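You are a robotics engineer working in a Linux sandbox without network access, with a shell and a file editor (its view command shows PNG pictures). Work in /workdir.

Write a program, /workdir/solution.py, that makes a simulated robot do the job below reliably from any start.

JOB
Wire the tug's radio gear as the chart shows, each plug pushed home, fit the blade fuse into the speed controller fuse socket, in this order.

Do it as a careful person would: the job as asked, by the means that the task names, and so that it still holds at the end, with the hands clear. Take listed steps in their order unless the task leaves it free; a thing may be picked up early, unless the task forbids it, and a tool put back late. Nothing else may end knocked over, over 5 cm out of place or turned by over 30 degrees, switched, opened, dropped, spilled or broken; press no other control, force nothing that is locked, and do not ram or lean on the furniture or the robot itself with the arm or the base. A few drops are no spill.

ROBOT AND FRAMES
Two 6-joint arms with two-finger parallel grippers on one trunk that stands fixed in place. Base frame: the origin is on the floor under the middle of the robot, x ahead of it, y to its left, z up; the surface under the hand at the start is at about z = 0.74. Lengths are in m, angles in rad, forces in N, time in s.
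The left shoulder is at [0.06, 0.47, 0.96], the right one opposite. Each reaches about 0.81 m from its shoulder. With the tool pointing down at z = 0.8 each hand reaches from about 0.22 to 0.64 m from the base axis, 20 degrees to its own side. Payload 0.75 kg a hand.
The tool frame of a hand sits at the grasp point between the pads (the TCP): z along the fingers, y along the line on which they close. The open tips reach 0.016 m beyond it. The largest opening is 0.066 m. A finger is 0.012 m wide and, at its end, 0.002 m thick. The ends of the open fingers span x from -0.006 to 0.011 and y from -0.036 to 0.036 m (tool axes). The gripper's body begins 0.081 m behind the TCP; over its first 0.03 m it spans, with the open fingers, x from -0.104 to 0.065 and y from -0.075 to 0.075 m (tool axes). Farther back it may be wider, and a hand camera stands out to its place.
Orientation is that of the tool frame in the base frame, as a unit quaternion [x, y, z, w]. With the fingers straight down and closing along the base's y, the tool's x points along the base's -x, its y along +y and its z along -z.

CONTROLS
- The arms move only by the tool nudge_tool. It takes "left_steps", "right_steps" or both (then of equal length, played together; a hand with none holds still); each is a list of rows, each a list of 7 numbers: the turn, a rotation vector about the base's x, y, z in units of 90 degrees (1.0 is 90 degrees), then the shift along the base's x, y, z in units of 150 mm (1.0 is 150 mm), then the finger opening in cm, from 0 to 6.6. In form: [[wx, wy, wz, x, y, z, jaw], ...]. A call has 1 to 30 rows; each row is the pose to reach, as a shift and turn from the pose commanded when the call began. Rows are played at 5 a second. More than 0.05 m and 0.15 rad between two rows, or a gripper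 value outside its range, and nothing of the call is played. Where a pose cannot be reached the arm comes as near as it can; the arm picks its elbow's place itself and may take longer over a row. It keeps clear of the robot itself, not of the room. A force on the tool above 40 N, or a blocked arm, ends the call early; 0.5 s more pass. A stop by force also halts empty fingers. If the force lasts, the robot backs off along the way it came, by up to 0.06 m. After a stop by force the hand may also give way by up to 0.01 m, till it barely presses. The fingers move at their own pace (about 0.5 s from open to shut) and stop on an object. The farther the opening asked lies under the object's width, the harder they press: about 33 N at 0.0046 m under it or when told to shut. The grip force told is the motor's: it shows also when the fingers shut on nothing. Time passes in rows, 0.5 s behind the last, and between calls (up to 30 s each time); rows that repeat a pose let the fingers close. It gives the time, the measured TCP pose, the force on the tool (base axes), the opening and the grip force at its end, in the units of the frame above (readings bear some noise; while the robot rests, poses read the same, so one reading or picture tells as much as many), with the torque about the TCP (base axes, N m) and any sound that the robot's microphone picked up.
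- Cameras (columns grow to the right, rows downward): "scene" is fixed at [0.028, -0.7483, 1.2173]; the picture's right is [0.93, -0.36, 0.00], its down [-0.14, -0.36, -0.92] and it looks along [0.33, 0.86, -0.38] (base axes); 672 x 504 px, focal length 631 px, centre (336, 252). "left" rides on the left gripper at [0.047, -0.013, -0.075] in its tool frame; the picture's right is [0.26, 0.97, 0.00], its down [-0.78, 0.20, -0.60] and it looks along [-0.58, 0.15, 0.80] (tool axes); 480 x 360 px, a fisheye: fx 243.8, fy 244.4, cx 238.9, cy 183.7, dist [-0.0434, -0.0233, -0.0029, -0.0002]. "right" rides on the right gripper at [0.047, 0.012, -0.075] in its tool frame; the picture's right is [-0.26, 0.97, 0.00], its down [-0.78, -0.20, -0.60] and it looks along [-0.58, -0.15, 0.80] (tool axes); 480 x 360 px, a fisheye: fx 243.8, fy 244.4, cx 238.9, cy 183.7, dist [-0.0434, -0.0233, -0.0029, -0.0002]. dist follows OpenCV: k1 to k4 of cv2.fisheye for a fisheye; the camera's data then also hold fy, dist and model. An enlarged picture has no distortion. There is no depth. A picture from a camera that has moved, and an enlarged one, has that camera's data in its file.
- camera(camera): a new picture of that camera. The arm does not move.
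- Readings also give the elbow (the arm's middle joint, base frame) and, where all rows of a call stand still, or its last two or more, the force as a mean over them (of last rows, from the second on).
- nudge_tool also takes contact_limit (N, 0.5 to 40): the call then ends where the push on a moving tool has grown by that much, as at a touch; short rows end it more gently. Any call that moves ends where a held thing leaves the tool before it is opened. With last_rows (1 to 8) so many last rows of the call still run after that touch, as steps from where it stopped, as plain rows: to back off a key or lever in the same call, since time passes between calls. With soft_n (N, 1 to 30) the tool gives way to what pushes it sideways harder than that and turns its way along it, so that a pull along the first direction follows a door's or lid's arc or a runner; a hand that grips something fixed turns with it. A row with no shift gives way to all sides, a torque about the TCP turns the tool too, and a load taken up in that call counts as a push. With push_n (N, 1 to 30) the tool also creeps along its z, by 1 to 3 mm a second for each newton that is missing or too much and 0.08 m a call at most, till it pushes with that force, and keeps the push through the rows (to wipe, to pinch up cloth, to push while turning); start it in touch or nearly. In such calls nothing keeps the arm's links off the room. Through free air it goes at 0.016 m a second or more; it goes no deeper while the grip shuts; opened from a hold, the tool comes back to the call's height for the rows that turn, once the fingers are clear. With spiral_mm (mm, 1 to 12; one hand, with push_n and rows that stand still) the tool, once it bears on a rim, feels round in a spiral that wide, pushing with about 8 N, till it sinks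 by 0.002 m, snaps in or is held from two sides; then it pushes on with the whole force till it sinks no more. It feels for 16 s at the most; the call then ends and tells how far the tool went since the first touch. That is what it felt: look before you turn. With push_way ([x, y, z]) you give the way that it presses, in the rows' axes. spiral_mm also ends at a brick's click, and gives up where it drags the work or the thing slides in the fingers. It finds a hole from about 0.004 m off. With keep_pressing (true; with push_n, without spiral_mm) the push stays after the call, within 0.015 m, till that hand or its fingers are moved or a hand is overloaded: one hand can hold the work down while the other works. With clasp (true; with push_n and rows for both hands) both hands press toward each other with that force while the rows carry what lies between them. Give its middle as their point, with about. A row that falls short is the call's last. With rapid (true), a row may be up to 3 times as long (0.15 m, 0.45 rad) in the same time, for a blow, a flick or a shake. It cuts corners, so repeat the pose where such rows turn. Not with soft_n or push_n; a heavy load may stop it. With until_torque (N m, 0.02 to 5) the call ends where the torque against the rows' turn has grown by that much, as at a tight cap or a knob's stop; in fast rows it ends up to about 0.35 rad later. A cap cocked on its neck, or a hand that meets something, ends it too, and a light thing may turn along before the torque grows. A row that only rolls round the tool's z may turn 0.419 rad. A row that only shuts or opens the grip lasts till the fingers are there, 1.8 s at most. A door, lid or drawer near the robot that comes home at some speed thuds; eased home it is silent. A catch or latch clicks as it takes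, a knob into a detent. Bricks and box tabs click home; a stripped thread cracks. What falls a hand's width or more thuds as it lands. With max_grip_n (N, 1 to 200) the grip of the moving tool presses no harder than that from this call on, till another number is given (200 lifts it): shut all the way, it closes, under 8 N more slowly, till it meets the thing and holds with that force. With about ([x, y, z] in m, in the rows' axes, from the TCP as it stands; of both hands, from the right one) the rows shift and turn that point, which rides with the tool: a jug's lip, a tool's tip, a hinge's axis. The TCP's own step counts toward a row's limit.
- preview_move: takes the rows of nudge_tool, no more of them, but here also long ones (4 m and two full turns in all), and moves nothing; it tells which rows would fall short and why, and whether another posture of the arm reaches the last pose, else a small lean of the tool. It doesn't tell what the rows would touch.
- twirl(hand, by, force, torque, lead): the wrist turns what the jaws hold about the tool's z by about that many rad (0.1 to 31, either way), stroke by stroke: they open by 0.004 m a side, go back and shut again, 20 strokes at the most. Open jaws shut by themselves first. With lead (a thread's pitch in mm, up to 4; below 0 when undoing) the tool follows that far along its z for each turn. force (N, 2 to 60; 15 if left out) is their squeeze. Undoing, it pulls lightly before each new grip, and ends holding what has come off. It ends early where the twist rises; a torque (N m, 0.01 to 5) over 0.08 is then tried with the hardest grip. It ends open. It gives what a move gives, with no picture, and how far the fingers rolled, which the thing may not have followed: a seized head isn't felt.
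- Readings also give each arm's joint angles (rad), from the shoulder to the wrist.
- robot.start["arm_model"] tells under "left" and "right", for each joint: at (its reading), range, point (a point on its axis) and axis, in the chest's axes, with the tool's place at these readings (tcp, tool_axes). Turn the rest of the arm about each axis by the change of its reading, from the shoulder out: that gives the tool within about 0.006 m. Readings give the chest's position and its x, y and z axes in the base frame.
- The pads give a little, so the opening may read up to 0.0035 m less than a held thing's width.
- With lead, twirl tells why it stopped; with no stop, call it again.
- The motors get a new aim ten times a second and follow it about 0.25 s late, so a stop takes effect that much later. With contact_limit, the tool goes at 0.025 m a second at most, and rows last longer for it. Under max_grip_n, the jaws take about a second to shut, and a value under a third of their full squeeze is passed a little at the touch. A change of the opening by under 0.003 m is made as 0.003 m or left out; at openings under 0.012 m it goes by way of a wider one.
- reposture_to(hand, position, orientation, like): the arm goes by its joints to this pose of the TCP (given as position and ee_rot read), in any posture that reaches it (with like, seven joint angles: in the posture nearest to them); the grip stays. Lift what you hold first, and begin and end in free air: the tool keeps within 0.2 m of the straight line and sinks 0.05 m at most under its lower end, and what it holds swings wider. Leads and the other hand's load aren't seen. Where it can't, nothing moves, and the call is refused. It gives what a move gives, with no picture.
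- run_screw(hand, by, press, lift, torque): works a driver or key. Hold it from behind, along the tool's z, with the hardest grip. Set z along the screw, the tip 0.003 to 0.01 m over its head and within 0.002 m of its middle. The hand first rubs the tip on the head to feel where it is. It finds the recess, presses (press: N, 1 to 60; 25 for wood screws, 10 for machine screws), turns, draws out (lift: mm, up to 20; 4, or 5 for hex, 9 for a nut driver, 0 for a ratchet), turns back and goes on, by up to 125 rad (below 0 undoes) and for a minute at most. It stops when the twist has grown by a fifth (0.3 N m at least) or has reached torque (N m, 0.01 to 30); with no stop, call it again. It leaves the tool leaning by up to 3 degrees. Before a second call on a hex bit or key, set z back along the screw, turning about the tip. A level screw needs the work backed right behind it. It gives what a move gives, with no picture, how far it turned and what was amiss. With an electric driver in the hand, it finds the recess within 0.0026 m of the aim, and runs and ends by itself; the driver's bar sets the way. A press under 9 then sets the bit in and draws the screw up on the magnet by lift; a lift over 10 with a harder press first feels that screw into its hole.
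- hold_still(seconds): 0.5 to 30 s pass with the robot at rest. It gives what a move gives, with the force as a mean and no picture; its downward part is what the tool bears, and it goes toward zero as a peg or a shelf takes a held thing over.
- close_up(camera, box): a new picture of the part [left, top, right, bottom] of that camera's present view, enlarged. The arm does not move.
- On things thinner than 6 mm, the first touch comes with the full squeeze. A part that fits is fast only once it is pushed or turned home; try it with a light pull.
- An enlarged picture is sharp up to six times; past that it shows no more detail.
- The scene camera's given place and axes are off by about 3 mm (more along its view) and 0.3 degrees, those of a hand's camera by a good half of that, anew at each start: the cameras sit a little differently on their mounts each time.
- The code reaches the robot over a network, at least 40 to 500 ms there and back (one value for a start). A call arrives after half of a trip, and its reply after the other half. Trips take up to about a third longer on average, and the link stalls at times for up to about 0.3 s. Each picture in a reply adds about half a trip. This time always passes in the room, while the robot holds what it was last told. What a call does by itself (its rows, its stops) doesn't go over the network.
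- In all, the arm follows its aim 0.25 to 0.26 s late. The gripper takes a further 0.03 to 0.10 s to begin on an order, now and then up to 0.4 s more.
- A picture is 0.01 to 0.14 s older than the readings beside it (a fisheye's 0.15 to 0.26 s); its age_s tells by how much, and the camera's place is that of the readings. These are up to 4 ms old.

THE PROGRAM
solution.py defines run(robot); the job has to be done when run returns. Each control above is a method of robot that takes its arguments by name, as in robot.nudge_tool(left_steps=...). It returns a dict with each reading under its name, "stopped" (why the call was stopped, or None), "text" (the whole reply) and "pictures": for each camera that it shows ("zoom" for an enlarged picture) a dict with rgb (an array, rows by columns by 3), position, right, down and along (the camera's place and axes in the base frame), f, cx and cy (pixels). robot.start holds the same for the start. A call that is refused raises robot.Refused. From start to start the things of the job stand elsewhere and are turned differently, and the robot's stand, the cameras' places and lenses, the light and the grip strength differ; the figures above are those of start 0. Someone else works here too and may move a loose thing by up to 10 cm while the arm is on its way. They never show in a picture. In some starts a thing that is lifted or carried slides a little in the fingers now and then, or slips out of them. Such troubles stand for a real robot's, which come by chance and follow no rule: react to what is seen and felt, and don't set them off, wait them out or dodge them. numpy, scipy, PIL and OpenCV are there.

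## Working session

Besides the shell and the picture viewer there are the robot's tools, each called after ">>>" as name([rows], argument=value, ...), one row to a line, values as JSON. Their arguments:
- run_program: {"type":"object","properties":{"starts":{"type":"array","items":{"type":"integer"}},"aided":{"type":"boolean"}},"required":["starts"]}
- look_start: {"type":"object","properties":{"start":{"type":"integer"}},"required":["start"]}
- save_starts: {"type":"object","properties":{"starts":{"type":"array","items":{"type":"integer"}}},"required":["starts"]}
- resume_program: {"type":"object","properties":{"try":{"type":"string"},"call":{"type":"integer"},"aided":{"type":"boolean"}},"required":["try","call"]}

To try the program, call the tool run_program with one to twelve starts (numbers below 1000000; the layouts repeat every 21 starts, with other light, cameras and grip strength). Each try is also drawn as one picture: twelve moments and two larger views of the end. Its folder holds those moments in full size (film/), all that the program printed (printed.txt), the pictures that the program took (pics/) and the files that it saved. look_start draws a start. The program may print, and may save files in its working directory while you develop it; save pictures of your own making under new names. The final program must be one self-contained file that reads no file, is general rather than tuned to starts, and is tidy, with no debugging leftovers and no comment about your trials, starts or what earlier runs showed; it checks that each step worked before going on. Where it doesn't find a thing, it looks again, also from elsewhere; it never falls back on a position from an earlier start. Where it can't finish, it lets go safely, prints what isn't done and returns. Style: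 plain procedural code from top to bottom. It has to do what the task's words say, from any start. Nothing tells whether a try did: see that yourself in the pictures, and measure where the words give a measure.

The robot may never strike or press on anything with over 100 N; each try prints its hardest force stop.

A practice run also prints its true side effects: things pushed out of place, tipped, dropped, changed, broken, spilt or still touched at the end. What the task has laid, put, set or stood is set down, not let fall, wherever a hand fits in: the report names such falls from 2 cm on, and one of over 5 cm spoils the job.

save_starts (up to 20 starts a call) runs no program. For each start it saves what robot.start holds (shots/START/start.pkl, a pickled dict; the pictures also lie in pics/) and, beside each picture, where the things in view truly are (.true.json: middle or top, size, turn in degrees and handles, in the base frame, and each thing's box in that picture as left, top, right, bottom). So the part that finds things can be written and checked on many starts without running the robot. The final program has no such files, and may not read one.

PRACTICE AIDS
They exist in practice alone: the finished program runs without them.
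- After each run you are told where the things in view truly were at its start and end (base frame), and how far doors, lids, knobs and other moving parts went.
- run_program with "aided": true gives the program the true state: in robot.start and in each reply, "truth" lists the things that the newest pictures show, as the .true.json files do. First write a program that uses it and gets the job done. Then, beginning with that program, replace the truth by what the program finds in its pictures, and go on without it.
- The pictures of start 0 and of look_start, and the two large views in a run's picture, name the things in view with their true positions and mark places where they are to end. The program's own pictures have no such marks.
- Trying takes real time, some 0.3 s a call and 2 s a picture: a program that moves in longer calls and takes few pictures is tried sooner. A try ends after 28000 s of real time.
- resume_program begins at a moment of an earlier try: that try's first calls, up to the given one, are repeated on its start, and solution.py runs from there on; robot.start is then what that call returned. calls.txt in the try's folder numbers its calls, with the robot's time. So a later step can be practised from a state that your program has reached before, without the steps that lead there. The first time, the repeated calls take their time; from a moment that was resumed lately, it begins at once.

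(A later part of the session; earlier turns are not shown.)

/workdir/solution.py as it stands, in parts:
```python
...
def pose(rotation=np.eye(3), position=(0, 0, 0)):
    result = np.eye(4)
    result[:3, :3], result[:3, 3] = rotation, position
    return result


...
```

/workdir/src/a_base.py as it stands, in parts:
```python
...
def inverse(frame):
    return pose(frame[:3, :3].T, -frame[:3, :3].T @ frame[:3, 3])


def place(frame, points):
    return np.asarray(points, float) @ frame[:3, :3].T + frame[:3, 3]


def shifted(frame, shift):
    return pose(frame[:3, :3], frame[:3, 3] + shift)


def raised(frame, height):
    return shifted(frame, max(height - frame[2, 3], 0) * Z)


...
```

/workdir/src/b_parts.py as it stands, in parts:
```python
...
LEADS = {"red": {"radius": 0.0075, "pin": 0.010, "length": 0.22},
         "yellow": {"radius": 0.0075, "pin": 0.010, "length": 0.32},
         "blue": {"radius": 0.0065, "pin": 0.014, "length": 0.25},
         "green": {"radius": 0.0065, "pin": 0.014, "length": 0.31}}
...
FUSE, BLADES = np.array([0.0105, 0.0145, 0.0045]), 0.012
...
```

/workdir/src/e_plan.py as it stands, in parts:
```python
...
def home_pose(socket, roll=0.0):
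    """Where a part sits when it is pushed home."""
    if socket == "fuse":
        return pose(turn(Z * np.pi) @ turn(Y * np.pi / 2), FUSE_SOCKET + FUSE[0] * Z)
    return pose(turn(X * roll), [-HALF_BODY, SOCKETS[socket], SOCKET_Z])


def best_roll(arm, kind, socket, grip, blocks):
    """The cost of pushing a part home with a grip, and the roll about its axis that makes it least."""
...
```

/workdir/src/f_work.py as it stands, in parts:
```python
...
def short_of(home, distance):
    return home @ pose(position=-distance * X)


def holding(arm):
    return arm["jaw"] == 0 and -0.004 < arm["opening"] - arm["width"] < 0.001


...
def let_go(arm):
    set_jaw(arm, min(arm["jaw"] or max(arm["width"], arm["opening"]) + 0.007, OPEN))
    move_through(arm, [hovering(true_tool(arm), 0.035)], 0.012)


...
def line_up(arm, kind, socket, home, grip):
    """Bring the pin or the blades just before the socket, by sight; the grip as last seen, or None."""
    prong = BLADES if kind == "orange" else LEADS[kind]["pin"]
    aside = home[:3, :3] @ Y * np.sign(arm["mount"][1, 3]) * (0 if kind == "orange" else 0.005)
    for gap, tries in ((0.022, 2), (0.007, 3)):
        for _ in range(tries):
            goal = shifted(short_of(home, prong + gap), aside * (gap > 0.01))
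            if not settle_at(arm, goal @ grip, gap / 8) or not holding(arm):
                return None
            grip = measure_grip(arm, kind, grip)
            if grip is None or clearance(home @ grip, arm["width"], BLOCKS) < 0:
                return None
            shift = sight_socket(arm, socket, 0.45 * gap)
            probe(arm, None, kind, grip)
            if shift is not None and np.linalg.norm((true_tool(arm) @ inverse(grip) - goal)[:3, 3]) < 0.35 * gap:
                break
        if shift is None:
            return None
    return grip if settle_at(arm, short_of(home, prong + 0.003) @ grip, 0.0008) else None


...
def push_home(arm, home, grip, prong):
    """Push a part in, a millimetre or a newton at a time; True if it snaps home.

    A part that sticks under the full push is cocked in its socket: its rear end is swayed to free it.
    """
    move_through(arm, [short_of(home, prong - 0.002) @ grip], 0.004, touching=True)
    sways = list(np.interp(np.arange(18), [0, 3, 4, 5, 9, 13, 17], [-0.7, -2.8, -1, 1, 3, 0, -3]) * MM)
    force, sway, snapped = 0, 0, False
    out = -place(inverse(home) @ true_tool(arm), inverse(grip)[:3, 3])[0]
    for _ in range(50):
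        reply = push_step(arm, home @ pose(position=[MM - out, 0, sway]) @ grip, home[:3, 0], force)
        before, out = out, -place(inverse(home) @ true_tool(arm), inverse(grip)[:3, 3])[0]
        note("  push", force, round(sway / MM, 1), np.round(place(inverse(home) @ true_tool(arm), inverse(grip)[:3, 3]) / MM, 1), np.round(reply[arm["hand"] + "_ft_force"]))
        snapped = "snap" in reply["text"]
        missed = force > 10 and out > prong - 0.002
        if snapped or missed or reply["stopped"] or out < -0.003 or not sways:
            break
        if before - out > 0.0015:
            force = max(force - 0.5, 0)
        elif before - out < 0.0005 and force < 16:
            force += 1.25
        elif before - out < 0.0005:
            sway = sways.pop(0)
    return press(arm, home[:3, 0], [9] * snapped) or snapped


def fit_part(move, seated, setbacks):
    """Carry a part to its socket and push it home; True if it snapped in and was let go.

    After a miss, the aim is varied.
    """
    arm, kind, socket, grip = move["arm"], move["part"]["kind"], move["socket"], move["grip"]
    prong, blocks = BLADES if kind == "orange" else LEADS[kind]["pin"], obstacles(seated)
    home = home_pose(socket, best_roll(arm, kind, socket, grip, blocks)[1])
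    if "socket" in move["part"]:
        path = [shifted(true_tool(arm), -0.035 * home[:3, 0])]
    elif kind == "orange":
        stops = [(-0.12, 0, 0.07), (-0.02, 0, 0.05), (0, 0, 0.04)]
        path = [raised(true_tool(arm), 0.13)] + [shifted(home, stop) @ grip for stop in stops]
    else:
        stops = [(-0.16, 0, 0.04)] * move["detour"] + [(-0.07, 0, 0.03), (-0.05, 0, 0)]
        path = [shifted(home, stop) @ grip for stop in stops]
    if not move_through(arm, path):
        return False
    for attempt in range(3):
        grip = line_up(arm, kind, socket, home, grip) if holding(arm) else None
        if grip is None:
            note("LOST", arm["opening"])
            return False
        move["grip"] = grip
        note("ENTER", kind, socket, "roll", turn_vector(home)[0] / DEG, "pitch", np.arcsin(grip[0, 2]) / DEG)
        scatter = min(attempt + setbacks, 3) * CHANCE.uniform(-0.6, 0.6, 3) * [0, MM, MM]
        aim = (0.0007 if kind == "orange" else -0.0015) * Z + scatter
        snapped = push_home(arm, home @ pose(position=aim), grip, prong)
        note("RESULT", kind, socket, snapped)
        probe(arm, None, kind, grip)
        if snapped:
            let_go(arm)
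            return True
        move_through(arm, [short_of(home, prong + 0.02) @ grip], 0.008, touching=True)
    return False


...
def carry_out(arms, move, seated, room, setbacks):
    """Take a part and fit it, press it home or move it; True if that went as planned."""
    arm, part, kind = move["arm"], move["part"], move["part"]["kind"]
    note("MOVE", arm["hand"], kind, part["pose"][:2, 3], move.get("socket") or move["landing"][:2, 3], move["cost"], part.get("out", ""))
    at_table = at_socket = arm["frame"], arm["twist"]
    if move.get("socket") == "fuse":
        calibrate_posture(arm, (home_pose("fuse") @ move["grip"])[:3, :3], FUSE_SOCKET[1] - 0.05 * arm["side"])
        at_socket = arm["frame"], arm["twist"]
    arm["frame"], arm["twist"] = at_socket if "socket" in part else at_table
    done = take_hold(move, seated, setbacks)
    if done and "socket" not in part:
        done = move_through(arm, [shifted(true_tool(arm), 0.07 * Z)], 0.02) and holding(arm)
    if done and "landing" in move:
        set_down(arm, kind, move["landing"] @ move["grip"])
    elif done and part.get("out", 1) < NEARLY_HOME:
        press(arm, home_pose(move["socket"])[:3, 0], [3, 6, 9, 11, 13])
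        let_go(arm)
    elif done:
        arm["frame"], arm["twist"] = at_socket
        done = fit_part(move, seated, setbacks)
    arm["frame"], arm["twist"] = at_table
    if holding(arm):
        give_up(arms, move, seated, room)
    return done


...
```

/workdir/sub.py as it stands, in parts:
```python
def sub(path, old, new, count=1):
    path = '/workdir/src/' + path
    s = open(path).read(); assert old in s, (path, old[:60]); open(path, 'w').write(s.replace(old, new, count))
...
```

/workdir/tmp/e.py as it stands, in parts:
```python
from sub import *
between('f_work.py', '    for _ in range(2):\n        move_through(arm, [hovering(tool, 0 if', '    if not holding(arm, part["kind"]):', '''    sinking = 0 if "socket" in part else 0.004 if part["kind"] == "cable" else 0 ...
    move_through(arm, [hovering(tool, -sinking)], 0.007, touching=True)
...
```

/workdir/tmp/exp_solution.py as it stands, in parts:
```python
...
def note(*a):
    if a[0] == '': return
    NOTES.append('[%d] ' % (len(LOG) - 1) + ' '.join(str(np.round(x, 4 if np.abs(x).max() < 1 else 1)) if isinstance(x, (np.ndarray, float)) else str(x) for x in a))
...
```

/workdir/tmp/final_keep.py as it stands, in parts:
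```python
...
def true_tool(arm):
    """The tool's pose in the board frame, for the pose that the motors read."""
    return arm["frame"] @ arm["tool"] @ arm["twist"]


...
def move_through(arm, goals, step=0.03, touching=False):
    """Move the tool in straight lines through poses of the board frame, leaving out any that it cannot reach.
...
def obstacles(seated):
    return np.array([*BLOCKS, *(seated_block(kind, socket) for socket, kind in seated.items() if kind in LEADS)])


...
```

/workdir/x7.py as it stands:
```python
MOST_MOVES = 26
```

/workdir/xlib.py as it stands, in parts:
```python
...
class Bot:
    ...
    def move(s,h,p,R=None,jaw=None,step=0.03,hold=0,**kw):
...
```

```bash
cd /workdir && cat > tmp/e1.py <<'EOF'
from sub import *
sub('f_work.py', '''def holding(arm):
''', '''def prong_length(kind):
    return BLADES if kind == "orange" else LEADS[kind]["pin"]


def standing_out(arm, home, grip):
    """How far the held part is from home, along its axis."""
    return -place(inverse(home) @ true_tool(arm), inverse(grip)[:3, 3])[0]


def holding(arm):
''')
sub('f_work.py', '''    prong = BLADES if kind == "orange" else LEADS[kind]["pin"]
    aside =''', '''    prong = prong_length(kind)
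    aside =''')
sub('f_work.py', '''    force, sway, snapped = 0, 0, False
    out = -place(inverse(home) @ true_tool(arm), inverse(grip)[:3, 3])[0]
''', '''    force, sway, snapped, out = 0, 0, False, standing_out(arm, home, grip)
''')
sub('f_work.py', '''        before, out = out, -place(inverse(home) @ true_tool(arm), inverse(grip)[:3, 3])[0]
''', '''        before, out = out, standing_out(arm, home, grip)
''')
sub('f_work.py', '''def fit_part(move, seated, setbacks):''', '''def draw_back(arm, home, grip, prong):
    """Draw a part back from its socket. One that sticks in it is let go, so that it can be taken anew."""
    move_through(arm, [shifted(true_tool(arm), (standing_out(arm, home, grip) - prong - 0.02) * home[:3, 0])], 0.008,
                 touching=True)
    if standing_out(arm, home, grip) < prong - 0.003:
        let_go(arm)


def fit_part(move, seated, setbacks):''')
sub('f_work.py', '''    prong, blocks = BLADES if kind == "orange" else LEADS[kind]["pin"], obstacles(seated)
    home = home_pose(socket, best_roll(arm, kind, socket, grip, blocks)[1])
    if "socket" in move["part"]:
        path = [shifted(true_tool(arm), -0.035 * home[:3, 0])]
    elif kind == "orange":
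        stops = [(-0.12, 0, 0.07), (-0.02, 0, 0.05), (0, 0, 0.04)]
        path = [raised(true_tool(arm), 0.13)] + [shifted(home, stop) @ grip for stop in stops]
    else:
        stops = [(-0.16, 0, 0.04)] * move["detour"] + [(-0.07, 0, 0.03), (-0.05, 0, 0)]
        path = [shifted(home, stop) @ grip for stop in stops]
    if not move_through(arm, path):
        return False
''', '''    home, prong = home_pose(socket, best_roll(arm, kind, socket, grip, obstacles(seated))[1]), prong_length(kind)
    if "socket" in move["part"]:
        draw_back(arm, home, grip, prong)
    else:
        if kind == "orange":
            lift, stops = [raised(true_tool(arm), 0.13)], [(-0.12, 0, 0.07), (-0.02, 0, 0.05), (0, 0, 0.04)]
        else:
            lift, stops = [], [(-0.16, 0, 0.04)] * move["detour"] + [(-0.07, 0, 0.03), (-0.05, 0, 0)]
        if not move_through(arm, lift + [shifted(home, stop) @ grip for stop in stops]):
            return False
''')
sub('f_work.py', '''        move_through(arm, [short_of(home, prong + 0.02) @ grip], 0.008, touching=True)
    return False
''', '''        draw_back(arm, home, grip, prong)
    return False
''')
EOF
cat sub.py; grep -n "BLADES\s*=\|\"pin\"" src/a_base.py src/b_parts.py src/b_board.py | head; sed -n 1,106p src/a_base.py
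```

```text
def sub(path, old, new, count=1):
    path = '/workdir/src/' + path
    s = open(path).read(); assert old in s, (path, old[:60]); open(path, 'w').write(s.replace(old, new, count))
def between(path, first, last, new):
    """Replace from the start of first up to (not including) last."""
    path = '/workdir/src/' + path
    s = open(path).read(); a = s.index(first); b = s.index(last, a + 1) if last else len(s)
    open(path, 'w').write(s[:a] + new + s[b:])
src/b_parts.py:7:LEADS = {"red": {"radius": 0.0075, "pin": 0.010, "length": 0.22},
src/b_parts.py:8:         "yellow": {"radius": 0.0075, "pin": 0.010, "length": 0.32},
src/b_parts.py:9:         "blue": {"radius": 0.0065, "pin": 0.014, "length": 0.25},
src/b_parts.py:10:         "green": {"radius": 0.0065, "pin": 0.014, "length": 0.31}}
src/b_parts.py:12:FUSE, BLADES = np.array([0.0105, 0.0145, 0.0045]), 0.012
"""Wire the tug's radio gear as the chart shows, then fit the blade fuse.

Each arm is calibrated against the white marks on the gear. Round by round the table is looked over and the best next
move is made: a plug or the fuse is taken, lined up with its socket by sight, pushed until it snaps, and inspected.
"""
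import itertools

import cv2
import numpy as np
from PIL import Image, ImageDraw, ImageFont
from scipy.optimize import least_squares
from scipy.spatial.transform import Rotation

MM = 0.001
DEG = np.pi / 180
HANDS = ("left", "right")
X, Y, Z = np.eye(3)
CHANCE = np.random.default_rng(0)


# ---------------------------------------------------------------- geometry

def unit(v):
    v = np.asarray(v, float)
    return v / np.linalg.norm(v, axis=-1, keepdims=True)


def turn(vector):
    return Rotation.from_rotvec(np.array(vector, float)).as_matrix()


def turn_vector(matrix):
    return Rotation.from_matrix(matrix[:3, :3]).as_rotvec()


def pose(rotation=np.eye(3), position=(0, 0, 0)):
    result = np.eye(4)
    result[:3, :3], result[:3, 3] = rotation, position
    return result


def inverse(frame):
    return pose(frame[:3, :3].T, -frame[:3, :3].T @ frame[:3, 3])


def place(frame, points):
    return np.asarray(points, float) @ frame[:3, :3].T + frame[:3, 3]


def shifted(frame, shift):
    return pose(frame[:3, :3], frame[:3, 3] + shift)


def raised(frame, height):
    return shifted(frame, max(height - frame[2, 3], 0) * Z)


def varied(frame, change):
    """The frame turned about its own origin by change[:3] and shifted by change[3:]."""
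    return pose(turn(change[:3]) @ frame[:3, :3], frame[:3, 3] + change[3:6])


# ---------------------------------------------------------------- cameras

def camera_pose(view):
    axes = np.array([view["right"], view["down"], view["along"]], float).T
    return pose(Rotation.from_matrix(axes).as_matrix(), view["position"])


def fisheye_radius(view, angle):
    return angle * np.polyval(list(view["dist"])[::-1] + [1], angle ** 2)


def pixels(view, points):
    """Where points given in the camera's frame show in the picture."""
    x, y, z = np.moveaxis(np.asarray(points, float), -1, 0)
    if view.get("model") == "fisheye":
        radius = np.hypot(x, y) + 1e-12
        scale = fisheye_radius(view, np.minimum(np.arctan2(radius, z), 1.35)) / radius
    else:
        scale = 1 / np.maximum(z, 1e-4)
    return np.stack([view["f"] * scale * x + view["cx"],
                     view.get("fy", view["f"]) * scale * y + view["cy"]], -1)


def in_picture(view, spots, margin=2):
    height, width = view["rgb"].shape[:2]
    inside = ((spots[..., 0] >= margin) & (spots[..., 0] < width - margin)
              & (spots[..., 1] >= margin) & (spots[..., 1] < height - margin))
    if view.get("model") == "fisheye":
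        inside &= np.hypot(spots[..., 0] - view["cx"], spots[..., 1] - view["cy"]) < 0.95 * view["f"]
    return inside


def sample(image, spots):
    spots = np.asarray(spots, np.float32)
    return cv2.remap(image, spots[..., 0], spots[..., 1], cv2.INTER_LINEAR, borderMode=cv2.BORDER_REPLICATE)


def meet_plane(origin, directions, point, normal):
    return origin + directions * (np.dot(point - origin, normal) / (directions @ normal))[..., None]


def peak_offset(before, top, after):
    bend = before - 2 * top + after
    return np.where(bend < -1e-9, np.clip(0.5 * (before - after) / np.minimum(bend, -1e-9), -0.5, 0.5), 0)
```

```bash
cd /workdir && cat > tmp/e1.py <<'EOF'
import sys; sys.path.insert(0, '/workdir')
from sub import *
sub('f_work.py', '''def holding(arm):
''', '''def prong_length(kind):
    return BLADES if kind == "orange" else LEADS[kind]["pin"]


def from_home(arm, home, grip):
    """Where the held part is, in the frame of its home pose."""
    return place(inverse(home) @ true_tool(arm), inverse(grip)[:3, 3])


def holding(arm):
''')
sub('f_work.py', '''    prong = BLADES if kind == "orange" else LEADS[kind]["pin"]
    aside =''', '''    prong = prong_length(kind)
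    aside =''')
sub('f_work.py', '''    force, sway, snapped = 0, 0, False
    out = -place(inverse(home) @ true_tool(arm), inverse(grip)[:3, 3])[0]
''', '''    force, sway, snapped, out = 0, 0, False, -from_home(arm, home, grip)[0]
''')
sub('f_work.py', '''        before, out = out, -place(inverse(home) @ true_tool(arm), inverse(grip)[:3, 3])[0]
''', '''        before, out = out, -from_home(arm, home, grip)[0]
''')
sub('f_work.py', '''    prong, blocks = BLADES if kind == "orange" else LEADS[kind]["pin"], obstacles(seated)
    home = home_pose(socket, best_roll(arm, kind, socket, grip, blocks)[1])
''', '''    home, prong = home_pose(socket, best_roll(arm, kind, socket, grip, obstacles(seated))[1]), prong_length(kind)
''')
sub('f_work.py', '''        move_through(arm, [short_of(home, prong + 0.02) @ grip], 0.008, touching=True)
    return False
''', '''        if not move_through(arm, [short_of(home, prong + 0.02) @ grip], 0.008, touching=True):
            break
    return False


def lodged(move):
    """Whether the held part sticks in its socket, so that it can be let go and taken anew."""
    offset = from_home(move["arm"], home_pose(move["socket"]), move["grip"])
    return holding(move["arm"]) and np.linalg.norm(offset) < prong_length(move["part"]["kind"]) - 0.003
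''')
sub('f_work.py', '''        done = fit_part(move, seated, setbacks)
''', '''        done = fit_part(move, seated, setbacks)
        if lodged(move):
            note("LODGED")
            let_go(arm)
''')
EOF
python3 tmp/e1.py && python3 final.py && ./mk x7.py && wc -l solution.py && diff old/v7/f_work.py src/f_work.py
```

```text
1720 lines; unused: set() ; longest 120
UNDEFINED x in top
UNDEFINED y in top
unused local .0 in genexpr
unused local white in refine_board
unused local radius in refine_board
unused local kind in line_marks
unused local outward in line_marks
unused local view in project_marks
unused local frames in project_marks
unused local .0 in genexpr
unused local kind in arc_marks
unused local x in arc_marks
unused local radius in arc_marks
unused local outward in arc_marks
unused local eye in label_outline
unused local opening in finger_corners
unused local heights in finger_corners
unused local side in finger_corners
unused local eye in lambda
unused local origin in find_gear
unused local .0 in genexpr
unused local labels in patches
unused local .0 in genexpr
unused local view in blobs
unused local height in blobs
unused local x in cable_side
unused local .0 in genexpr
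unused local y in blade_contrast
unused local side in blade_contrast
unused local dx in blade_contrast
unused local middle in find_fuses
unused local angle in find_fuses
unused local view in colour_maps
unused local .0 in genexpr
unused local .0 in genexpr
unused local .0 in genexpr
unused local kinds in take_stock
unused local .0 in genexpr
unused local blocks in ways_to_take
unused local .0 in genexpr
unused local seated in open_sockets
unused local .0 in genexpr
unused local cost in dearer
unused local seated in anchors
unused local sockets in landings
unused local .0 in genexpr
unused local .0 in genexpr
unused local stretch_at in tug_moves
unused local choices in tug_moves
unused local choices in plug_moves
unused local .0 in genexpr
unused local .0 in genexpr
unused local .0 in genexpr
unused local .0 in genexpr
unused local .0 in genexpr
unused local choices in fuse_moves
unused local .0 in genexpr
unused local .0 in genexpr
unused local seated in loose_parts
unused local .0 in genexpr
unused local .0 in genexpr
unused local .0 in genexpr
unused local arm in jacobian
unused local joints in jacobian
unused local way in press
unused local .0 in genexpr
unused local .0 in genexpr
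unused local .0 in genexpr
1799 solution.py
130a131,139
> def prong_length(kind):
>     return BLADES if kind == "orange" else LEADS[kind]["pin"]
> 
> 
> def from_home(arm, home, grip):
>     """Where the held part is, in the frame of its home pose."""
>     return place(inverse(home) @ true_tool(arm), inverse(grip)[:3, 3])
> 
> 
238c247
<     prong = BLADES if kind == "orange" else LEADS[kind]["pin"]
---
>     prong = prong_length(kind)
285,286c294
<     force, sway, snapped = 0, 0, False
<     out = -place(inverse(home) @ true_tool(arm), inverse(grip)[:3, 3])[0]
---
>     force, sway, snapped, out = 0, 0, False, -from_home(arm, home, grip)[0]
289c297
<         before, out = out, -place(inverse(home) @ true_tool(arm), inverse(grip)[:3, 3])[0]
---
>         before, out = out, -from_home(arm, home, grip)[0]
310,311c318
<     prong, blocks = BLADES if kind == "orange" else LEADS[kind]["pin"], obstacles(seated)
<     home = home_pose(socket, best_roll(arm, kind, socket, grip, blocks)[1])
---
>     home, prong = home_pose(socket, best_roll(arm, kind, socket, grip, obstacles(seated))[1]), prong_length(kind)
337c344,345
<         move_through(arm, [short_of(home, prong + 0.02) @ grip], 0.008, touching=True)
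---
>         if not move_through(arm, [short_of(home, prong + 0.02) @ grip], 0.008, touching=True):
>             break
340a349,354
> def lodged(move):
>     """Whether the held part sticks in its socket, so that it can be let go and taken anew."""
>     offset = from_home(move["arm"], home_pose(move["socket"]), move["grip"])
>     return holding(move["arm"]) and np.linalg.norm(offset) < prong_length(move["part"]["kind"]) - 0.003
> 
> 
423a438,440
>         if lodged(move):
>             note("LODGED")
>             let_go(arm)
```

>>> run_program(starts=[121,122,123,124,125,126,128,129,130,131,132,133], aided=true)

```text
start 121: the program ran to its end; ended at 1205 s after 779 calls; force stops 0; side effects: none; picture: runs/036_start121/film.png
truly, at the start (base frame, m): red lead middle [0.388, 0.193, 0.743]; red plug middle [0.415, 0.321, 0.747], turned -14.0 degrees; red plug middle [0.361, 0.064, 0.747], turned -32.0 degrees; yellow lead middle [0.377, 0.005, 0.743]; yellow plug middle [0.4, 0.186, 0.747], turned -15.0 degrees; yellow plug middle [0.354, -0.175, 0.747], turned -11.0 degrees; blue lead middle [0.457, -0.05, 0.743]; blue plug middle [0.467, 0.099, 0.746], turned 176.0 degrees; blue plug middle [0.445, -0.198, 0.746], turned -5.0 degrees; green lead middle [0.309, -0.059, 0.743]; green plug middle [0.314, 0.12, 0.746], turned -2.0 degrees; green plug middle [0.305, -0.238, 0.746], turned 179.0 degrees; blade fuse middle [0.398, -0.02, 0.744], turned -8.0 degrees; propeller nozzle middle [0.315, -0.41, 0.758], turned -90.0 degrees; new propeller middle [0.455, -0.4, 0.757], turned -90.0 degrees
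truly, at the end (base frame, m): red lead middle [0.427, 0.145, 0.779]; red plug middle [0.501, 0.18, 0.782], turned 92.0 degrees; red plug middle [0.501, 0.113, 0.782], turned 92.0 degrees; yellow lead middle [0.424, 0.177, 0.766]; yellow plug middle [0.5, 0.068, 0.783], turned 84.0 degrees; yellow plug middle [0.501, 0.245, 0.782], turned 91.0 degrees; blue lead middle [0.426, -0.036, 0.768]; blue plug middle [0.503, 0.023, 0.782], turned 91.0 degrees; blue plug middle [0.503, -0.103, 0.782], turned 90.0 degrees; green lead middle [0.416, -0.141, 0.767]; green plug middle [0.503, -0.058, 0.782], turned -88.0 degrees; green plug middle [0.503, -0.235, 0.782], turned -92.0 degrees; blade fuse middle [0.555, 0.035, 0.815], turned 90.0 degrees
All eight plugs and the fuse are home.

start 122: the program ran to its end; ended at 817 s after 577 calls; force stops 0; side effects: none; picture: runs/036_start122/film.png
truly, at the start (base frame, m): red lead middle [0.376, 0.037, 0.743]; red plug middle [0.409, 0.165, 0.747], turned -18.0 degrees; red plug middle [0.342, -0.09, 0.747], turned -32.0 degrees; yellow lead middle [0.307, -0.039, 0.743]; yellow plug middle [0.257, 0.135, 0.747], turned 14.0 degrees; yellow plug middle [0.355, -0.214, 0.747], turned -32.0 degrees; blue lead middle [0.389, -0.162, 0.743]; blue plug middle [0.398, -0.013, 0.746], turned 177.0 degrees; blue plug middle [0.378, -0.31, 0.746], turned -4.0 degrees; green lead middle [0.318, -0.137, 0.744]; green plug middle [0.317, 0.041, 0.746], turned -1.0 degrees; green plug middle [0.324, -0.316, 0.746], turned -178.0 degrees; blade fuse middle [0.351, 0.142, 0.744], turned -48.0 degrees
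truly, at the end (base frame, m): red lead middle [0.428, 0.05, 0.773]; red plug middle [0.5, 0.08, 0.782], turned -59.0 degrees; red plug middle [0.501, 0.013, 0.783], turned -95.0 degrees; yellow lead middle [0.413, 0.061, 0.766]; yellow plug middle [0.501, 0.145, 0.783], turned 87.0 degrees; yellow plug middle [0.5, -0.032, 0.783], turned 94.0 degrees; blue lead middle [0.426, -0.135, 0.768]; blue plug middle [0.503, -0.077, 0.782], turned 88.0 degrees; blue plug middle [0.503, -0.203, 0.782], turned 89.0 degrees; green lead middle [0.417, -0.239, 0.765]; green plug middle [0.502, -0.158, 0.782], turned 81.0 degrees; green plug middle [0.503, -0.335, 0.782], turned -91.0 degrees; blade fuse middle [0.555, -0.065, 0.815], turned 90.0 degrees
All eight plugs and the fuse are home.

start 123: the program ran to its end; ended at 865 s after 547 calls; force stops 0; side effects: none; picture: runs/036_start123/film.png
truly, at the start (base frame, m): red lead middle [0.316, 0.046, 0.746]; red plug middle [0.365, 0.164, 0.748], turned 170.0 degrees; red plug middle [0.217, -0.03, 0.747], turned -66.0 degrees; yellow lead middle [0.315, 0.101, 0.743]; yellow plug middle [0.362, 0.277, 0.747], turned 166.0 degrees; yellow plug middle [0.258, -0.071, 0.747], turned -23.0 degrees; blue lead middle [0.399, -0.042, 0.743]; blue plug middle [0.411, 0.107, 0.746], turned -13.0 degrees; blue plug middle [0.386, -0.19, 0.746], turned -11.0 degrees; green lead middle [0.336, -0.125, 0.743]; green plug middle [0.281, 0.045, 0.747], turned 17.0 degrees; green plug middle [0.392, -0.295, 0.746], turned -161.0 degrees; blade fuse middle [0.465, 0.113, 0.744], turned -145.0 degrees; propeller nozzle middle [0.315, -0.41, 0.758], turned -90.0 degrees; new propeller middle [0.455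, -0.4, 0.757], turned -90.0 degrees; wiring chart middle [0.732, -0.01, 0.873], turned -90.0 degrees
truly, at the end (base frame, m): red lead middle [0.427, 0.148, 0.775]; red plug middle [0.5, 0.18, 0.782], turned 88.0 degrees; red plug middle [0.501, 0.113, 0.782], turned 92.0 degrees; yellow lead middle [0.413, 0.16, 0.764]; yellow plug middle [0.5, 0.245, 0.783], turned -61.0 degrees; yellow plug middle [0.501, 0.068, 0.782], turned 90.0 degrees; blue lead middle [0.426, -0.035, 0.768]; blue plug middle [0.503, 0.023, 0.782], turned 91.0 degrees; blue plug middle [0.503, -0.103, 0.782], turned -100.0 degrees; green lead middle [0.416, -0.141, 0.767]; green plug middle [0.503, -0.058, 0.782], turned 87.0 degrees; green plug middle [0.503, -0.235, 0.782], turned -111.0 degrees; blade fuse middle [0.555, 0.035, 0.815], turned 90.0 degrees
All eight plugs and the fuse are home.

start 124: the program ran to its end; ended at 899 s after 629 calls; force stops 1, the hardest at 40 N; side effects: none; picture: runs/036_start124/film.png
truly, at the start (base frame, m): red lead middle [0.378, 0.103, 0.743]; red plug middle [0.427, 0.226, 0.747], turned -24.0 degrees; red plug middle [0.33, -0.019, 0.747], turned -41.0 degrees; yellow lead middle [0.267, 0.049, 0.743]; yellow plug middle [0.277, 0.23, 0.748], turned 177.0 degrees; yellow plug middle [0.255, -0.133, 0.747], turned -4.0 degrees; blue lead middle [0.398, -0.093, 0.743]; blue plug middle [0.397, 0.056, 0.746], turned -179.0 degrees; blue plug middle [0.397, -0.242, 0.746], turned -1.0 degrees; green lead middle [0.253, -0.06, 0.743]; green plug middle [0.224, 0.116, 0.746], turned 9.0 degrees; green plug middle [0.284, -0.236, 0.746], turned -170.0 degrees; blade fuse middle [0.453, 0.058, 0.744], turned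 119.0 degrees; propeller nozzle middle [0.315, -0.46, 0.758], turned -90.0 degrees; new propeller middle [0.455, -0.45, 0.757], turned -90.0 degrees
truly, at the end (base frame, m): red lead middle [0.427, 0.098, 0.773]; red plug middle [0.501, 0.13, 0.782], turned 93.0 degrees; red plug middle [0.501, 0.062, 0.782], turned 92.0 degrees; yellow lead middle [0.414, 0.109, 0.762]; yellow plug middle [0.501, 0.195, 0.782], turned -175.0 degrees; yellow plug middle [0.501, 0.017, 0.782], turned -89.0 degrees; blue lead middle [0.427, -0.083, 0.766]; blue plug middle [0.503, -0.027, 0.782], turned 89.0 degrees; blue plug middle [0.503, -0.153, 0.782], turned 87.0 degrees; green lead middle [0.417, -0.193, 0.762]; green plug middle [0.503, -0.108, 0.782], turned 93.0 degrees; green plug middle [0.503, -0.285, 0.782], turned -89.0 degrees; blade fuse middle [0.555, -0.015, 0.814], turned 90.0 degrees
All eight plugs and the fuse are home.

start 125: the program ran to its end; ended at 1068 s after 636 calls; force stops 1, the hardest at 40 N; side effects: none; picture: runs/036_start125/film.png
truly, at the start (base frame, m): red lead middle [0.367, -0.009, 0.743]; red plug middle [0.381, 0.122, 0.747], turned -9.0 degrees; red plug middle [0.353, -0.14, 0.747], turned -26.0 degrees; yellow lead middle [0.297, 0.161, 0.743]; yellow plug middle [0.35, 0.335, 0.747], turned -24.0 degrees; yellow plug middle [0.245, -0.013, 0.747], turned -20.0 degrees; blue lead middle [0.42, -0.027, 0.743]; blue plug middle [0.421, 0.122, 0.746], turned 180.0 degrees; blue plug middle [0.417, -0.176, 0.746], turned -1.0 degrees; green lead middle [0.29, 0.002, 0.743]; green plug middle [0.334, 0.175, 0.746], turned -15.0 degrees; green plug middle [0.247, -0.172, 0.746], turned 167.0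 degrees; blade fuse middle [0.462, -0.094, 0.744], turned 68.0 degrees; propeller nozzle middle [0.315, -0.41, 0.758], turned -90.0 degrees; new propeller middle [0.455, -0.4, 0.757], turned -90.0 degrees
truly, at the end (base frame, m): red lead middle [0.428, 0.154, 0.774]; red plug middle [0.501, 0.18, 0.782], turned 91.0 degrees; red plug middle [0.501, 0.113, 0.782], turned -85.0 degrees; yellow lead middle [0.414, 0.161, 0.762]; yellow plug middle [0.501, 0.245, 0.782], turned -88.0 degrees; yellow plug middle [0.501, 0.068, 0.782], turned -86.0 degrees; blue lead middle [0.426, -0.036, 0.769]; blue plug middle [0.503, 0.023, 0.782], turned 90.0 degrees; blue plug middle [0.503, -0.103, 0.782], turned 89.0 degrees; green lead middle [0.414, -0.151, 0.773]; green plug middle [0.503, -0.058, 0.782], turned 90.0 degrees; green plug middle [0.503, -0.235, 0.782], turned 89.0 degrees; blade fuse middle [0.555, 0.036, 0.815], turned 90.0 degrees
All eight plugs and the fuse are home.

start 126: the program ran to its end; ended at 959 s after 652 calls; force stops 0; side effects: none; picture: runs/036_start126/film.png
truly, at the start (base frame, m): red lead middle [0.445, 0.166, 0.743]; red plug middle [0.407, 0.292, 0.747], turned 14.0 degrees; red plug middle [0.483, 0.04, 0.747], turned -3.0 degrees; yellow lead middle [0.265, 0.017, 0.743]; yellow plug middle [0.269, 0.199, 0.747], turned -8.0 degrees; yellow plug middle [0.261, -0.164, 0.747], turned -5.0 degrees; blue lead middle [0.448, -0.134, 0.743]; blue plug middle [0.421, 0.013, 0.746], turned -169.0 degrees; blue plug middle [0.474, -0.28, 0.746], turned 10.0 degrees; green lead middle [0.304, -0.076, 0.743]; green plug middle [0.282, 0.101, 0.746], turned 7.0 degrees; green plug middle [0.327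, -0.254, 0.746], turned -172.0 degrees; blade fuse middle [0.345, 0.21, 0.744], turned 31.0 degrees; propeller nozzle middle [0.315, -0.41, 0.758], turned -90.0 degrees
truly, at the end (base frame, m): red lead middle [0.429, 0.154, 0.771]; red plug middle [0.501, 0.18, 0.782], turned -78.0 degrees; red plug middle [0.501, 0.113, 0.782], turned -89.0 degrees; yellow lead middle [0.413, 0.159, 0.764]; yellow plug middle [0.5, 0.244, 0.782], turned 84.0 degrees; yellow plug middle [0.501, 0.068, 0.783], turned 146.0 degrees; blue lead middle [0.425, -0.037, 0.769]; blue plug middle [0.503, 0.023, 0.782], turned 90.0 degrees; blue plug middle [0.503, -0.103, 0.782], turned 89.0 degrees; green lead middle [0.416, -0.142, 0.769]; green plug middle [0.503, -0.058, 0.782], turned -87.0 degrees; green plug middle [0.503, -0.235, 0.782], turned -90.0 degrees; blade fuse middle [0.555, 0.035, 0.815], turned 90.0 degrees
All eight plugs and the fuse are home.

start 128: the program ran to its end; ended at 864 s after 571 calls; force stops 1, the hardest at 40 N; side effects: none; picture: runs/036_start128/film.png
truly, at the start (base frame, m): red lead middle [0.395, 0.165, 0.743]; red plug middle [0.41, 0.295, 0.747], turned -9.0 degrees; red plug middle [0.406, 0.034, 0.747], turned -167.0 degrees; yellow lead middle [0.266, 0.167, 0.743]; yellow plug middle [0.295, 0.347, 0.747], turned -16.0 degrees; yellow plug middle [0.237, -0.012, 0.747], turned -13.0 degrees; blue lead middle [0.434, -0.042, 0.743]; blue plug middle [0.476, 0.101, 0.746], turned 164.0 degrees; blue plug middle [0.391, -0.185, 0.746], turned -17.0 degrees; green lead middle [0.348, -0.004, 0.743]; green plug middle [0.312, 0.17, 0.746], turned -158.0 degrees; green plug middle [0.342, -0.18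, 0.746], turned -8.0 degrees; blade fuse middle [0.357, 0.309, 0.744], turned 138.0 degrees; wiring chart middle [0.734, 0.098, 0.873], turned -91.0 degrees; propeller nozzle middle [0.315, -0.41, 0.758], turned -90.0 degrees
truly, at the end (base frame, m): red lead middle [0.428, 0.152, 0.772]; red plug middle [0.501, 0.18, 0.782], turned 84.0 degrees; red plug middle [0.5, 0.113, 0.783], turned -101.0 degrees; yellow lead middle [0.416, 0.171, 0.768]; yellow plug middle [0.5, 0.245, 0.782], turned -83.0 degrees; yellow plug middle [0.5, 0.068, 0.783], turned -174.0 degrees; blue lead middle [0.426, -0.051, 0.781]; blue plug middle [0.503, 0.023, 0.782], turned 90.0 degrees; blue plug middle [0.503, -0.103, 0.782], turned 89.0 degrees; green lead middle [0.416, -0.141, 0.765]; green plug middle [0.503, -0.058, 0.782], turned 90.0 degrees; green plug middle [0.503, -0.235, 0.782], turned 89.0 degrees; blade fuse middle [0.555, 0.035, 0.815], turned 90.0 degrees
All eight plugs and the fuse are home.

start 129: the program ran to its end; ended at 779 s after 553 calls; force stops 1, the hardest at 40 N; side effects: none; picture: runs/036_start129/film.png
truly, at the start (base frame, m): red lead middle [0.385, 0.035, 0.743]; red plug middle [0.384, 0.166, 0.747], turned -2.0 degrees; red plug middle [0.386, -0.097, 0.747], turned -19.0 degrees; yellow lead middle [0.329, -0.068, 0.743]; yellow plug middle [0.271, 0.102, 0.747], turned 14.0 degrees; yellow plug middle [0.385, -0.239, 0.747], turned -166.0 degrees; blue lead middle [0.448, -0.123, 0.743]; blue plug middle [0.426, 0.025, 0.746], turned -171.0 degrees; blue plug middle [0.468, -0.27, 0.746], turned 8.0 degrees; green lead middle [0.338, -0.114, 0.744]; green plug middle [0.34, 0.065, 0.746], turned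 7.0 degrees; green plug middle [0.344, -0.293, 0.746], turned -175.0 degrees; blade fuse middle [0.481, 0.084, 0.744], turned 2.0 degrees; propeller nozzle middle [0.315, -0.41, 0.758], turned -90.0 degrees
truly, at the end (base frame, m): red lead middle [0.428, 0.149, 0.771]; red plug middle [0.5, 0.18, 0.782], turned -95.0 degrees; red plug middle [0.501, 0.112, 0.782], turned 100.0 degrees; yellow lead middle [0.413, 0.159, 0.764]; yellow plug middle [0.501, 0.245, 0.782], turned 90.0 degrees; yellow plug middle [0.501, 0.068, 0.782], turned 90.0 degrees; blue lead middle [0.425, -0.038, 0.768]; blue plug middle [0.503, 0.023, 0.782], turned 90.0 degrees; blue plug middle [0.503, -0.103, 0.782], turned 90.0 degrees; green lead middle [0.416, -0.14, 0.767]; green plug middle [0.503, -0.058, 0.782], turned -87.0 degrees; green plug middle [0.503, -0.235, 0.782], turned -88.0 degrees; blade fuse middle [0.555, 0.035, 0.815], turned 90.0 degrees
All eight plugs and the fuse are home.

start 130: the program ran to its end; ended at 805 s after 552 calls; force stops 0; side effects: none; picture: runs/036_start130/film.png
truly, at the start (base frame, m): red lead middle [0.364, 0.108, 0.743]; red plug middle [0.371, 0.24, 0.747], turned -6.0 degrees; red plug middle [0.357, -0.023, 0.747], turned -23.0 degrees; yellow lead middle [0.251, 0.1, 0.743]; yellow plug middle [0.267, 0.281, 0.747], turned -12.0 degrees; yellow plug middle [0.235, -0.081, 0.747], turned -9.0 degrees; blue lead middle [0.459, -0.06, 0.743]; blue plug middle [0.47, 0.088, 0.746], turned 176.0 degrees; blue plug middle [0.445, -0.209, 0.746], turned -5.0 degrees; green lead middle [0.413, 0.044, 0.743]; green plug middle [0.432, 0.222, 0.746], turned -7.0 degrees; green plug middle [0.395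, -0.134, 0.746], turned 175.0 degrees; blade fuse middle [0.473, -0.015, 0.744], turned 65.0 degrees; propeller nozzle middle [0.315, -0.41, 0.758], turned -90.0 degrees
truly, at the end (base frame, m): red lead middle [0.427, 0.148, 0.773]; red plug middle [0.501, 0.18, 0.782], turned 93.0 degrees; red plug middle [0.5, 0.112, 0.782], turned 95.0 degrees; yellow lead middle [0.414, 0.159, 0.762]; yellow plug middle [0.501, 0.245, 0.782], turned 92.0 degrees; yellow plug middle [0.501, 0.068, 0.782], turned 102.0 degrees; blue lead middle [0.426, -0.035, 0.768]; blue plug middle [0.503, 0.023, 0.782], turned 90.0 degrees; blue plug middle [0.503, -0.103, 0.782], turned 91.0 degrees; green lead middle [0.417, -0.139, 0.765]; green plug middle [0.503, -0.057, 0.782], turned -94.0 degrees; green plug middle [0.503, -0.235, 0.782], turned -89.0 degrees; blade fuse middle [0.555, 0.035, 0.815], turned 90.0 degrees
All eight plugs and the fuse are home.

start 131: the program ran to its end; ended at 1092 s after 621 calls; force stops 0; side effects: none; picture: runs/036_start131/film.png
truly, at the start (base frame, m): red lead middle [0.418, -0.024, 0.744]; red plug middle [0.334, 0.078, 0.747], turned 48.0 degrees; red plug middle [0.476, -0.14, 0.747], turned -160.0 degrees; yellow lead middle [0.327, 0.189, 0.744]; yellow plug middle [0.367, 0.367, 0.747], turned 175.0 degrees; yellow plug middle [0.265, 0.019, 0.747], turned -21.0 degrees; blue lead middle [0.395, 0.047, 0.743]; blue plug middle [0.404, 0.196, 0.746], turned 177.0 degrees; blue plug middle [0.384, -0.102, 0.746], turned -4.0 degrees; green lead middle [0.298, 0.15, 0.743]; green plug middle [0.263, 0.325, 0.746], turned 11.0 degrees; green plug middle [0.333, -0.025, 0.746], turned -169.0 degrees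; blade fuse middle [0.323, 0.246, 0.744], turned -97.0 degrees; propeller nozzle middle [0.315, -0.36, 0.758], turned -90.0 degrees; new propeller middle [0.455, -0.35, 0.757], turned -90.0 degrees
truly, at the end (base frame, m): red lead middle [0.428, 0.198, 0.773]; red plug middle [0.5, 0.229, 0.782], turned 92.0 degrees; red plug middle [0.5, 0.162, 0.782], turned -93.0 degrees; yellow lead middle [0.438, 0.215, 0.766]; yellow plug middle [0.501, 0.295, 0.782], turned 96.0 degrees; yellow plug middle [0.5, 0.118, 0.783], turned 94.0 degrees; blue lead middle [0.425, 0.015, 0.77]; blue plug middle [0.503, 0.073, 0.782], turned 90.0 degrees; blue plug middle [0.503, -0.053, 0.782], turned 91.0 degrees; green lead middle [0.416, -0.092, 0.768]; green plug middle [0.503, -0.008, 0.782], turned -83.0 degrees; green plug middle [0.503, -0.185, 0.782], turned -90.0 degrees; blade fuse middle [0.555, 0.085, 0.815], turned 90.0 degrees; propeller nozzle middle [0.315, -0.36, 0.758], turned -90.0 degrees
All eight plugs and the fuse are home.

start 132: the program ran to its end; ended at 863 s after 555 calls; force stops 0; side effects: none; picture: runs/036_start132/film.png
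truly, at the start (base frame, m): red lead middle [0.411, 0.16, 0.743]; red plug middle [0.434, 0.289, 0.747], turned -13.0 degrees; red plug middle [0.388, 0.03, 0.747], turned -30.0 degrees; yellow lead middle [0.307, 0.033, 0.743]; yellow plug middle [0.244, 0.204, 0.747], turned 12.0 degrees; yellow plug middle [0.369, -0.137, 0.747], turned 16.0 degrees; blue lead middle [0.423, -0.117, 0.743]; blue plug middle [0.473, 0.024, 0.746], turned 165.0 degrees; blue plug middle [0.37, -0.256, 0.746], turned -15.0 degrees; green lead middle [0.408, -0.126, 0.744]; green plug middle [0.339, 0.037, 0.746], turned 17.0 degrees; green plug middle [0.459, -0.292, 0.746], turned -177.0 degrees; blade fuse middle [0.441, 0.093, 0.744], turned 50.0 degrees; propeller nozzle middle [0.315, -0.41, 0.758], turned -90.0 degrees
truly, at the end (base frame, m): red lead middle [0.429, 0.156, 0.771]; red plug middle [0.501, 0.18, 0.782], turned 92.0 degrees; red plug middle [0.5, 0.113, 0.783], turned -106.0 degrees; yellow lead middle [0.415, 0.16, 0.762]; yellow plug middle [0.5, 0.245, 0.783], turned 74.0 degrees; yellow plug middle [0.5, 0.068, 0.783], turned -98.0 degrees; blue lead middle [0.426, -0.035, 0.768]; blue plug middle [0.503, 0.023, 0.782], turned 90.0 degrees; blue plug middle [0.503, -0.103, 0.782], turned 91.0 degrees; green lead middle [0.417, -0.142, 0.763]; green plug middle [0.503, -0.058, 0.782], turned 89.0 degrees; green plug middle [0.503, -0.235, 0.782], turned -90.0 degrees; blade fuse middle [0.555, 0.035, 0.815], turned 90.0 degrees
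All eight plugs and the fuse are home.

start 133: the program ran to its end; ended at 870 s after 619 calls; force stops 2, the hardest at 40 N; side effects: none; picture: runs/036_start133/film.png
truly, at the start (base frame, m): red lead middle [0.357, 0.02, 0.743]; red plug middle [0.377, 0.15, 0.748], turned -8.0 degrees; red plug middle [0.321, -0.106, 0.748], turned 161.0 degrees; yellow lead middle [0.344, -0.117, 0.743]; yellow plug middle [0.342, 0.065, 0.747], turned -179.0 degrees; yellow plug middle [0.344, -0.298, 0.747], turned 0.0 degrees; blue lead middle [0.446, -0.119, 0.743]; blue plug middle [0.434, 0.029, 0.746], turned -175.0 degrees; blue plug middle [0.456, -0.268, 0.746], turned 4.0 degrees; green lead middle [0.416, 0.017, 0.743]; green plug middle [0.436, 0.195, 0.746], turned -7.0 degrees; green plug middle [0.398, -0.161, 0.746], turned 174.0 degrees; blade fuse middle [0.49, 0.273, 0.744], turned -67.0 degrees; new propeller middle [0.455, -0.45, 0.757], turned -90.0 degrees; propeller nozzle middle [0.315, -0.46, 0.758], turned -90.0 degrees; wiring chart middle [0.757, -0.104, 0.873], turned -86.0 degrees
truly, at the end (base frame, m): red lead middle [0.427, 0.1, 0.774]; red plug middle [0.501, 0.13, 0.782], turned -83.0 degrees; red plug middle [0.501, 0.063, 0.782], turned -90.0 degrees; yellow lead middle [0.415, 0.114, 0.763]; yellow plug middle [0.501, 0.195, 0.783], turned 87.0 degrees; yellow plug middle [0.501, 0.018, 0.782], turned 89.0 degrees; blue lead middle [0.427, -0.083, 0.767]; blue plug middle [0.503, -0.027, 0.782], turned 87.0 degrees; blue plug middle [0.503, -0.153, 0.782], turned 89.0 degrees; green lead middle [0.418, -0.192, 0.762]; green plug middle [0.503, -0.108, 0.782], turned 84.0 degrees; green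 plug middle [0.503, -0.285, 0.782], turned -85.0 degrees; blade fuse middle [0.555, -0.015, 0.815], turned 90.0 degrees
All eight plugs and the fuse are home.
```

```bash
cd /workdir && for s in 121 122 123 124 125 126 128 129 130 131 132 133; do f=runs/036_start$s/notes.txt; echo "$s moves $(grep -c ' MOVE ' $f) fail $(grep -c 'RESULT.*False' $f) lost $(grep -c 'LOST' $f) left $(grep -c 'left the tool' $f) nottaken $(grep -c 'NOT TAKEN' $f) lodged $(grep -c LODGED $f) caught $(grep -c CAUGHT $f) stops $(grep -c 'passed its limit' $f) thud $(grep -c thud $f) $(tail -1 $f)"; done; ./ev 036_start121 140 | head -70
```

```text
121 moves 17 fail 0 lost 0 left 0 nottaken 5 lodged 0 caught 0 stops 0 thud 0 real 1545 s
122 moves 11 fail 0 lost 0 left 0 nottaken 1 lodged 0 caught 0 stops 0 thud 0 real 1138 s
123 moves 10 fail 0 lost 0 left 0 nottaken 0 lodged 0 caught 0 stops 0 thud 0 real 1127 s
124 moves 13 fail 1 lost 0 left 0 nottaken 1 lodged 0 caught 0 stops 1 thud 0 real 1179 s
125 moves 13 fail 1 lost 1 left 0 nottaken 0 lodged 1 caught 0 stops 1 thud 0 real 1309 s
126 moves 11 fail 3 lost 0 left 0 nottaken 0 lodged 0 caught 0 stops 0 thud 0 real 1173 s
128 moves 11 fail 0 lost 0 left 0 nottaken 0 lodged 0 caught 0 stops 1 thud 0 real 1121 s
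129 moves 10 fail 0 lost 0 left 0 nottaken 0 lodged 0 caught 0 stops 1 thud 0 real 1048 s
130 moves 10 fail 0 lost 0 left 0 nottaken 0 lodged 0 caught 0 stops 0 thud 0 real 1056 s
131 moves 11 fail 0 lost 0 left 0 nottaken 0 lodged 0 caught 0 stops 0 thud 0 real 1325 s
132 moves 11 fail 0 lost 0 left 0 nottaken 0 lodged 0 caught 0 stops 0 thud 0 real 1107 s
133 moves 11 fail 1 lost 0 left 0 nottaken 0 lodged 0 caught 0 stops 2 thud 0 real 1174 s
[23] MOVE left orange [-0.1167 -0.0245] [0.015 0.34 ] -10.1 
[26] grip 3.4 pitch -10 inset 5.0 open 0.041 width 0.029 lean 4.0
[47] MOVE right blue [-0.07  -0.196] CH2 -2.5 
[101] MOVE left blue [-0.0847  0.0741] SIGNAL -11.1 
[164] MOVE left yellow [-0.1152  0.1862] MOTOR -0.1152 
[215] MOVE right yellow [-0.1585 -0.1775] [-0.085  0.065] -7.4 
[235] MOVE left yellow [-0.0802  0.0617] motor IN -8.1 
[293] MOVE right green [-0.2095 -0.2354] servo IN 1.3 
[348] MOVE right green [-0.2     0.0302] CH1 -7.6 
[411] MOVE left cable [-0.1372  0.0718] [-0.21   0.065] 7.2 
[431] MOVE left red [-0.1833  0.004 ] BATT 1.2 
[503] MOVE left red [-0.1291  0.2336] battery OUT -1.1 
[505] NOT TAKEN crossed
[513] inspect battery OUT 3.0 0.0
[533] MOVE left red [-0.1294  0.2335] battery OUT -0.9172 
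[535] NOT TAKEN crossed
[542] inspect battery OUT 3.0 0.0
[561] MOVE left red [-0.1292  0.2337] battery OUT -1.1 
[563] NOT TAKEN crossed
[571] inspect battery OUT 3.0 0.0
[602] MOVE left red [-0.1298  0.2332] battery OUT -0.4367 
[604] NOT TAKEN crossed
[611]   marks right 6
[612] inspect battery OUT 3.0 0.0
[621]   marks right 6
[641] MOVE left red [-0.1297  0.2331] battery OUT -0.008 
[645] NOT TAKEN gone
[653] inspect battery OUT 3.0 0.0
[657] MOVE left red [-0.1426  0.2927] battery OUT -7.9 
[709] MOVE left orange [0.0157 0.3383] fuse -15.5 
[779] SEATED 9 {'fuse': 'orange', 'battery OUT': 'red', 'CH2': 'blue', 'SIGNAL': 'blue', 'MOTOR': 'yellow', 'motor IN': 'yellow', 'servo IN'
real 1545 s
```

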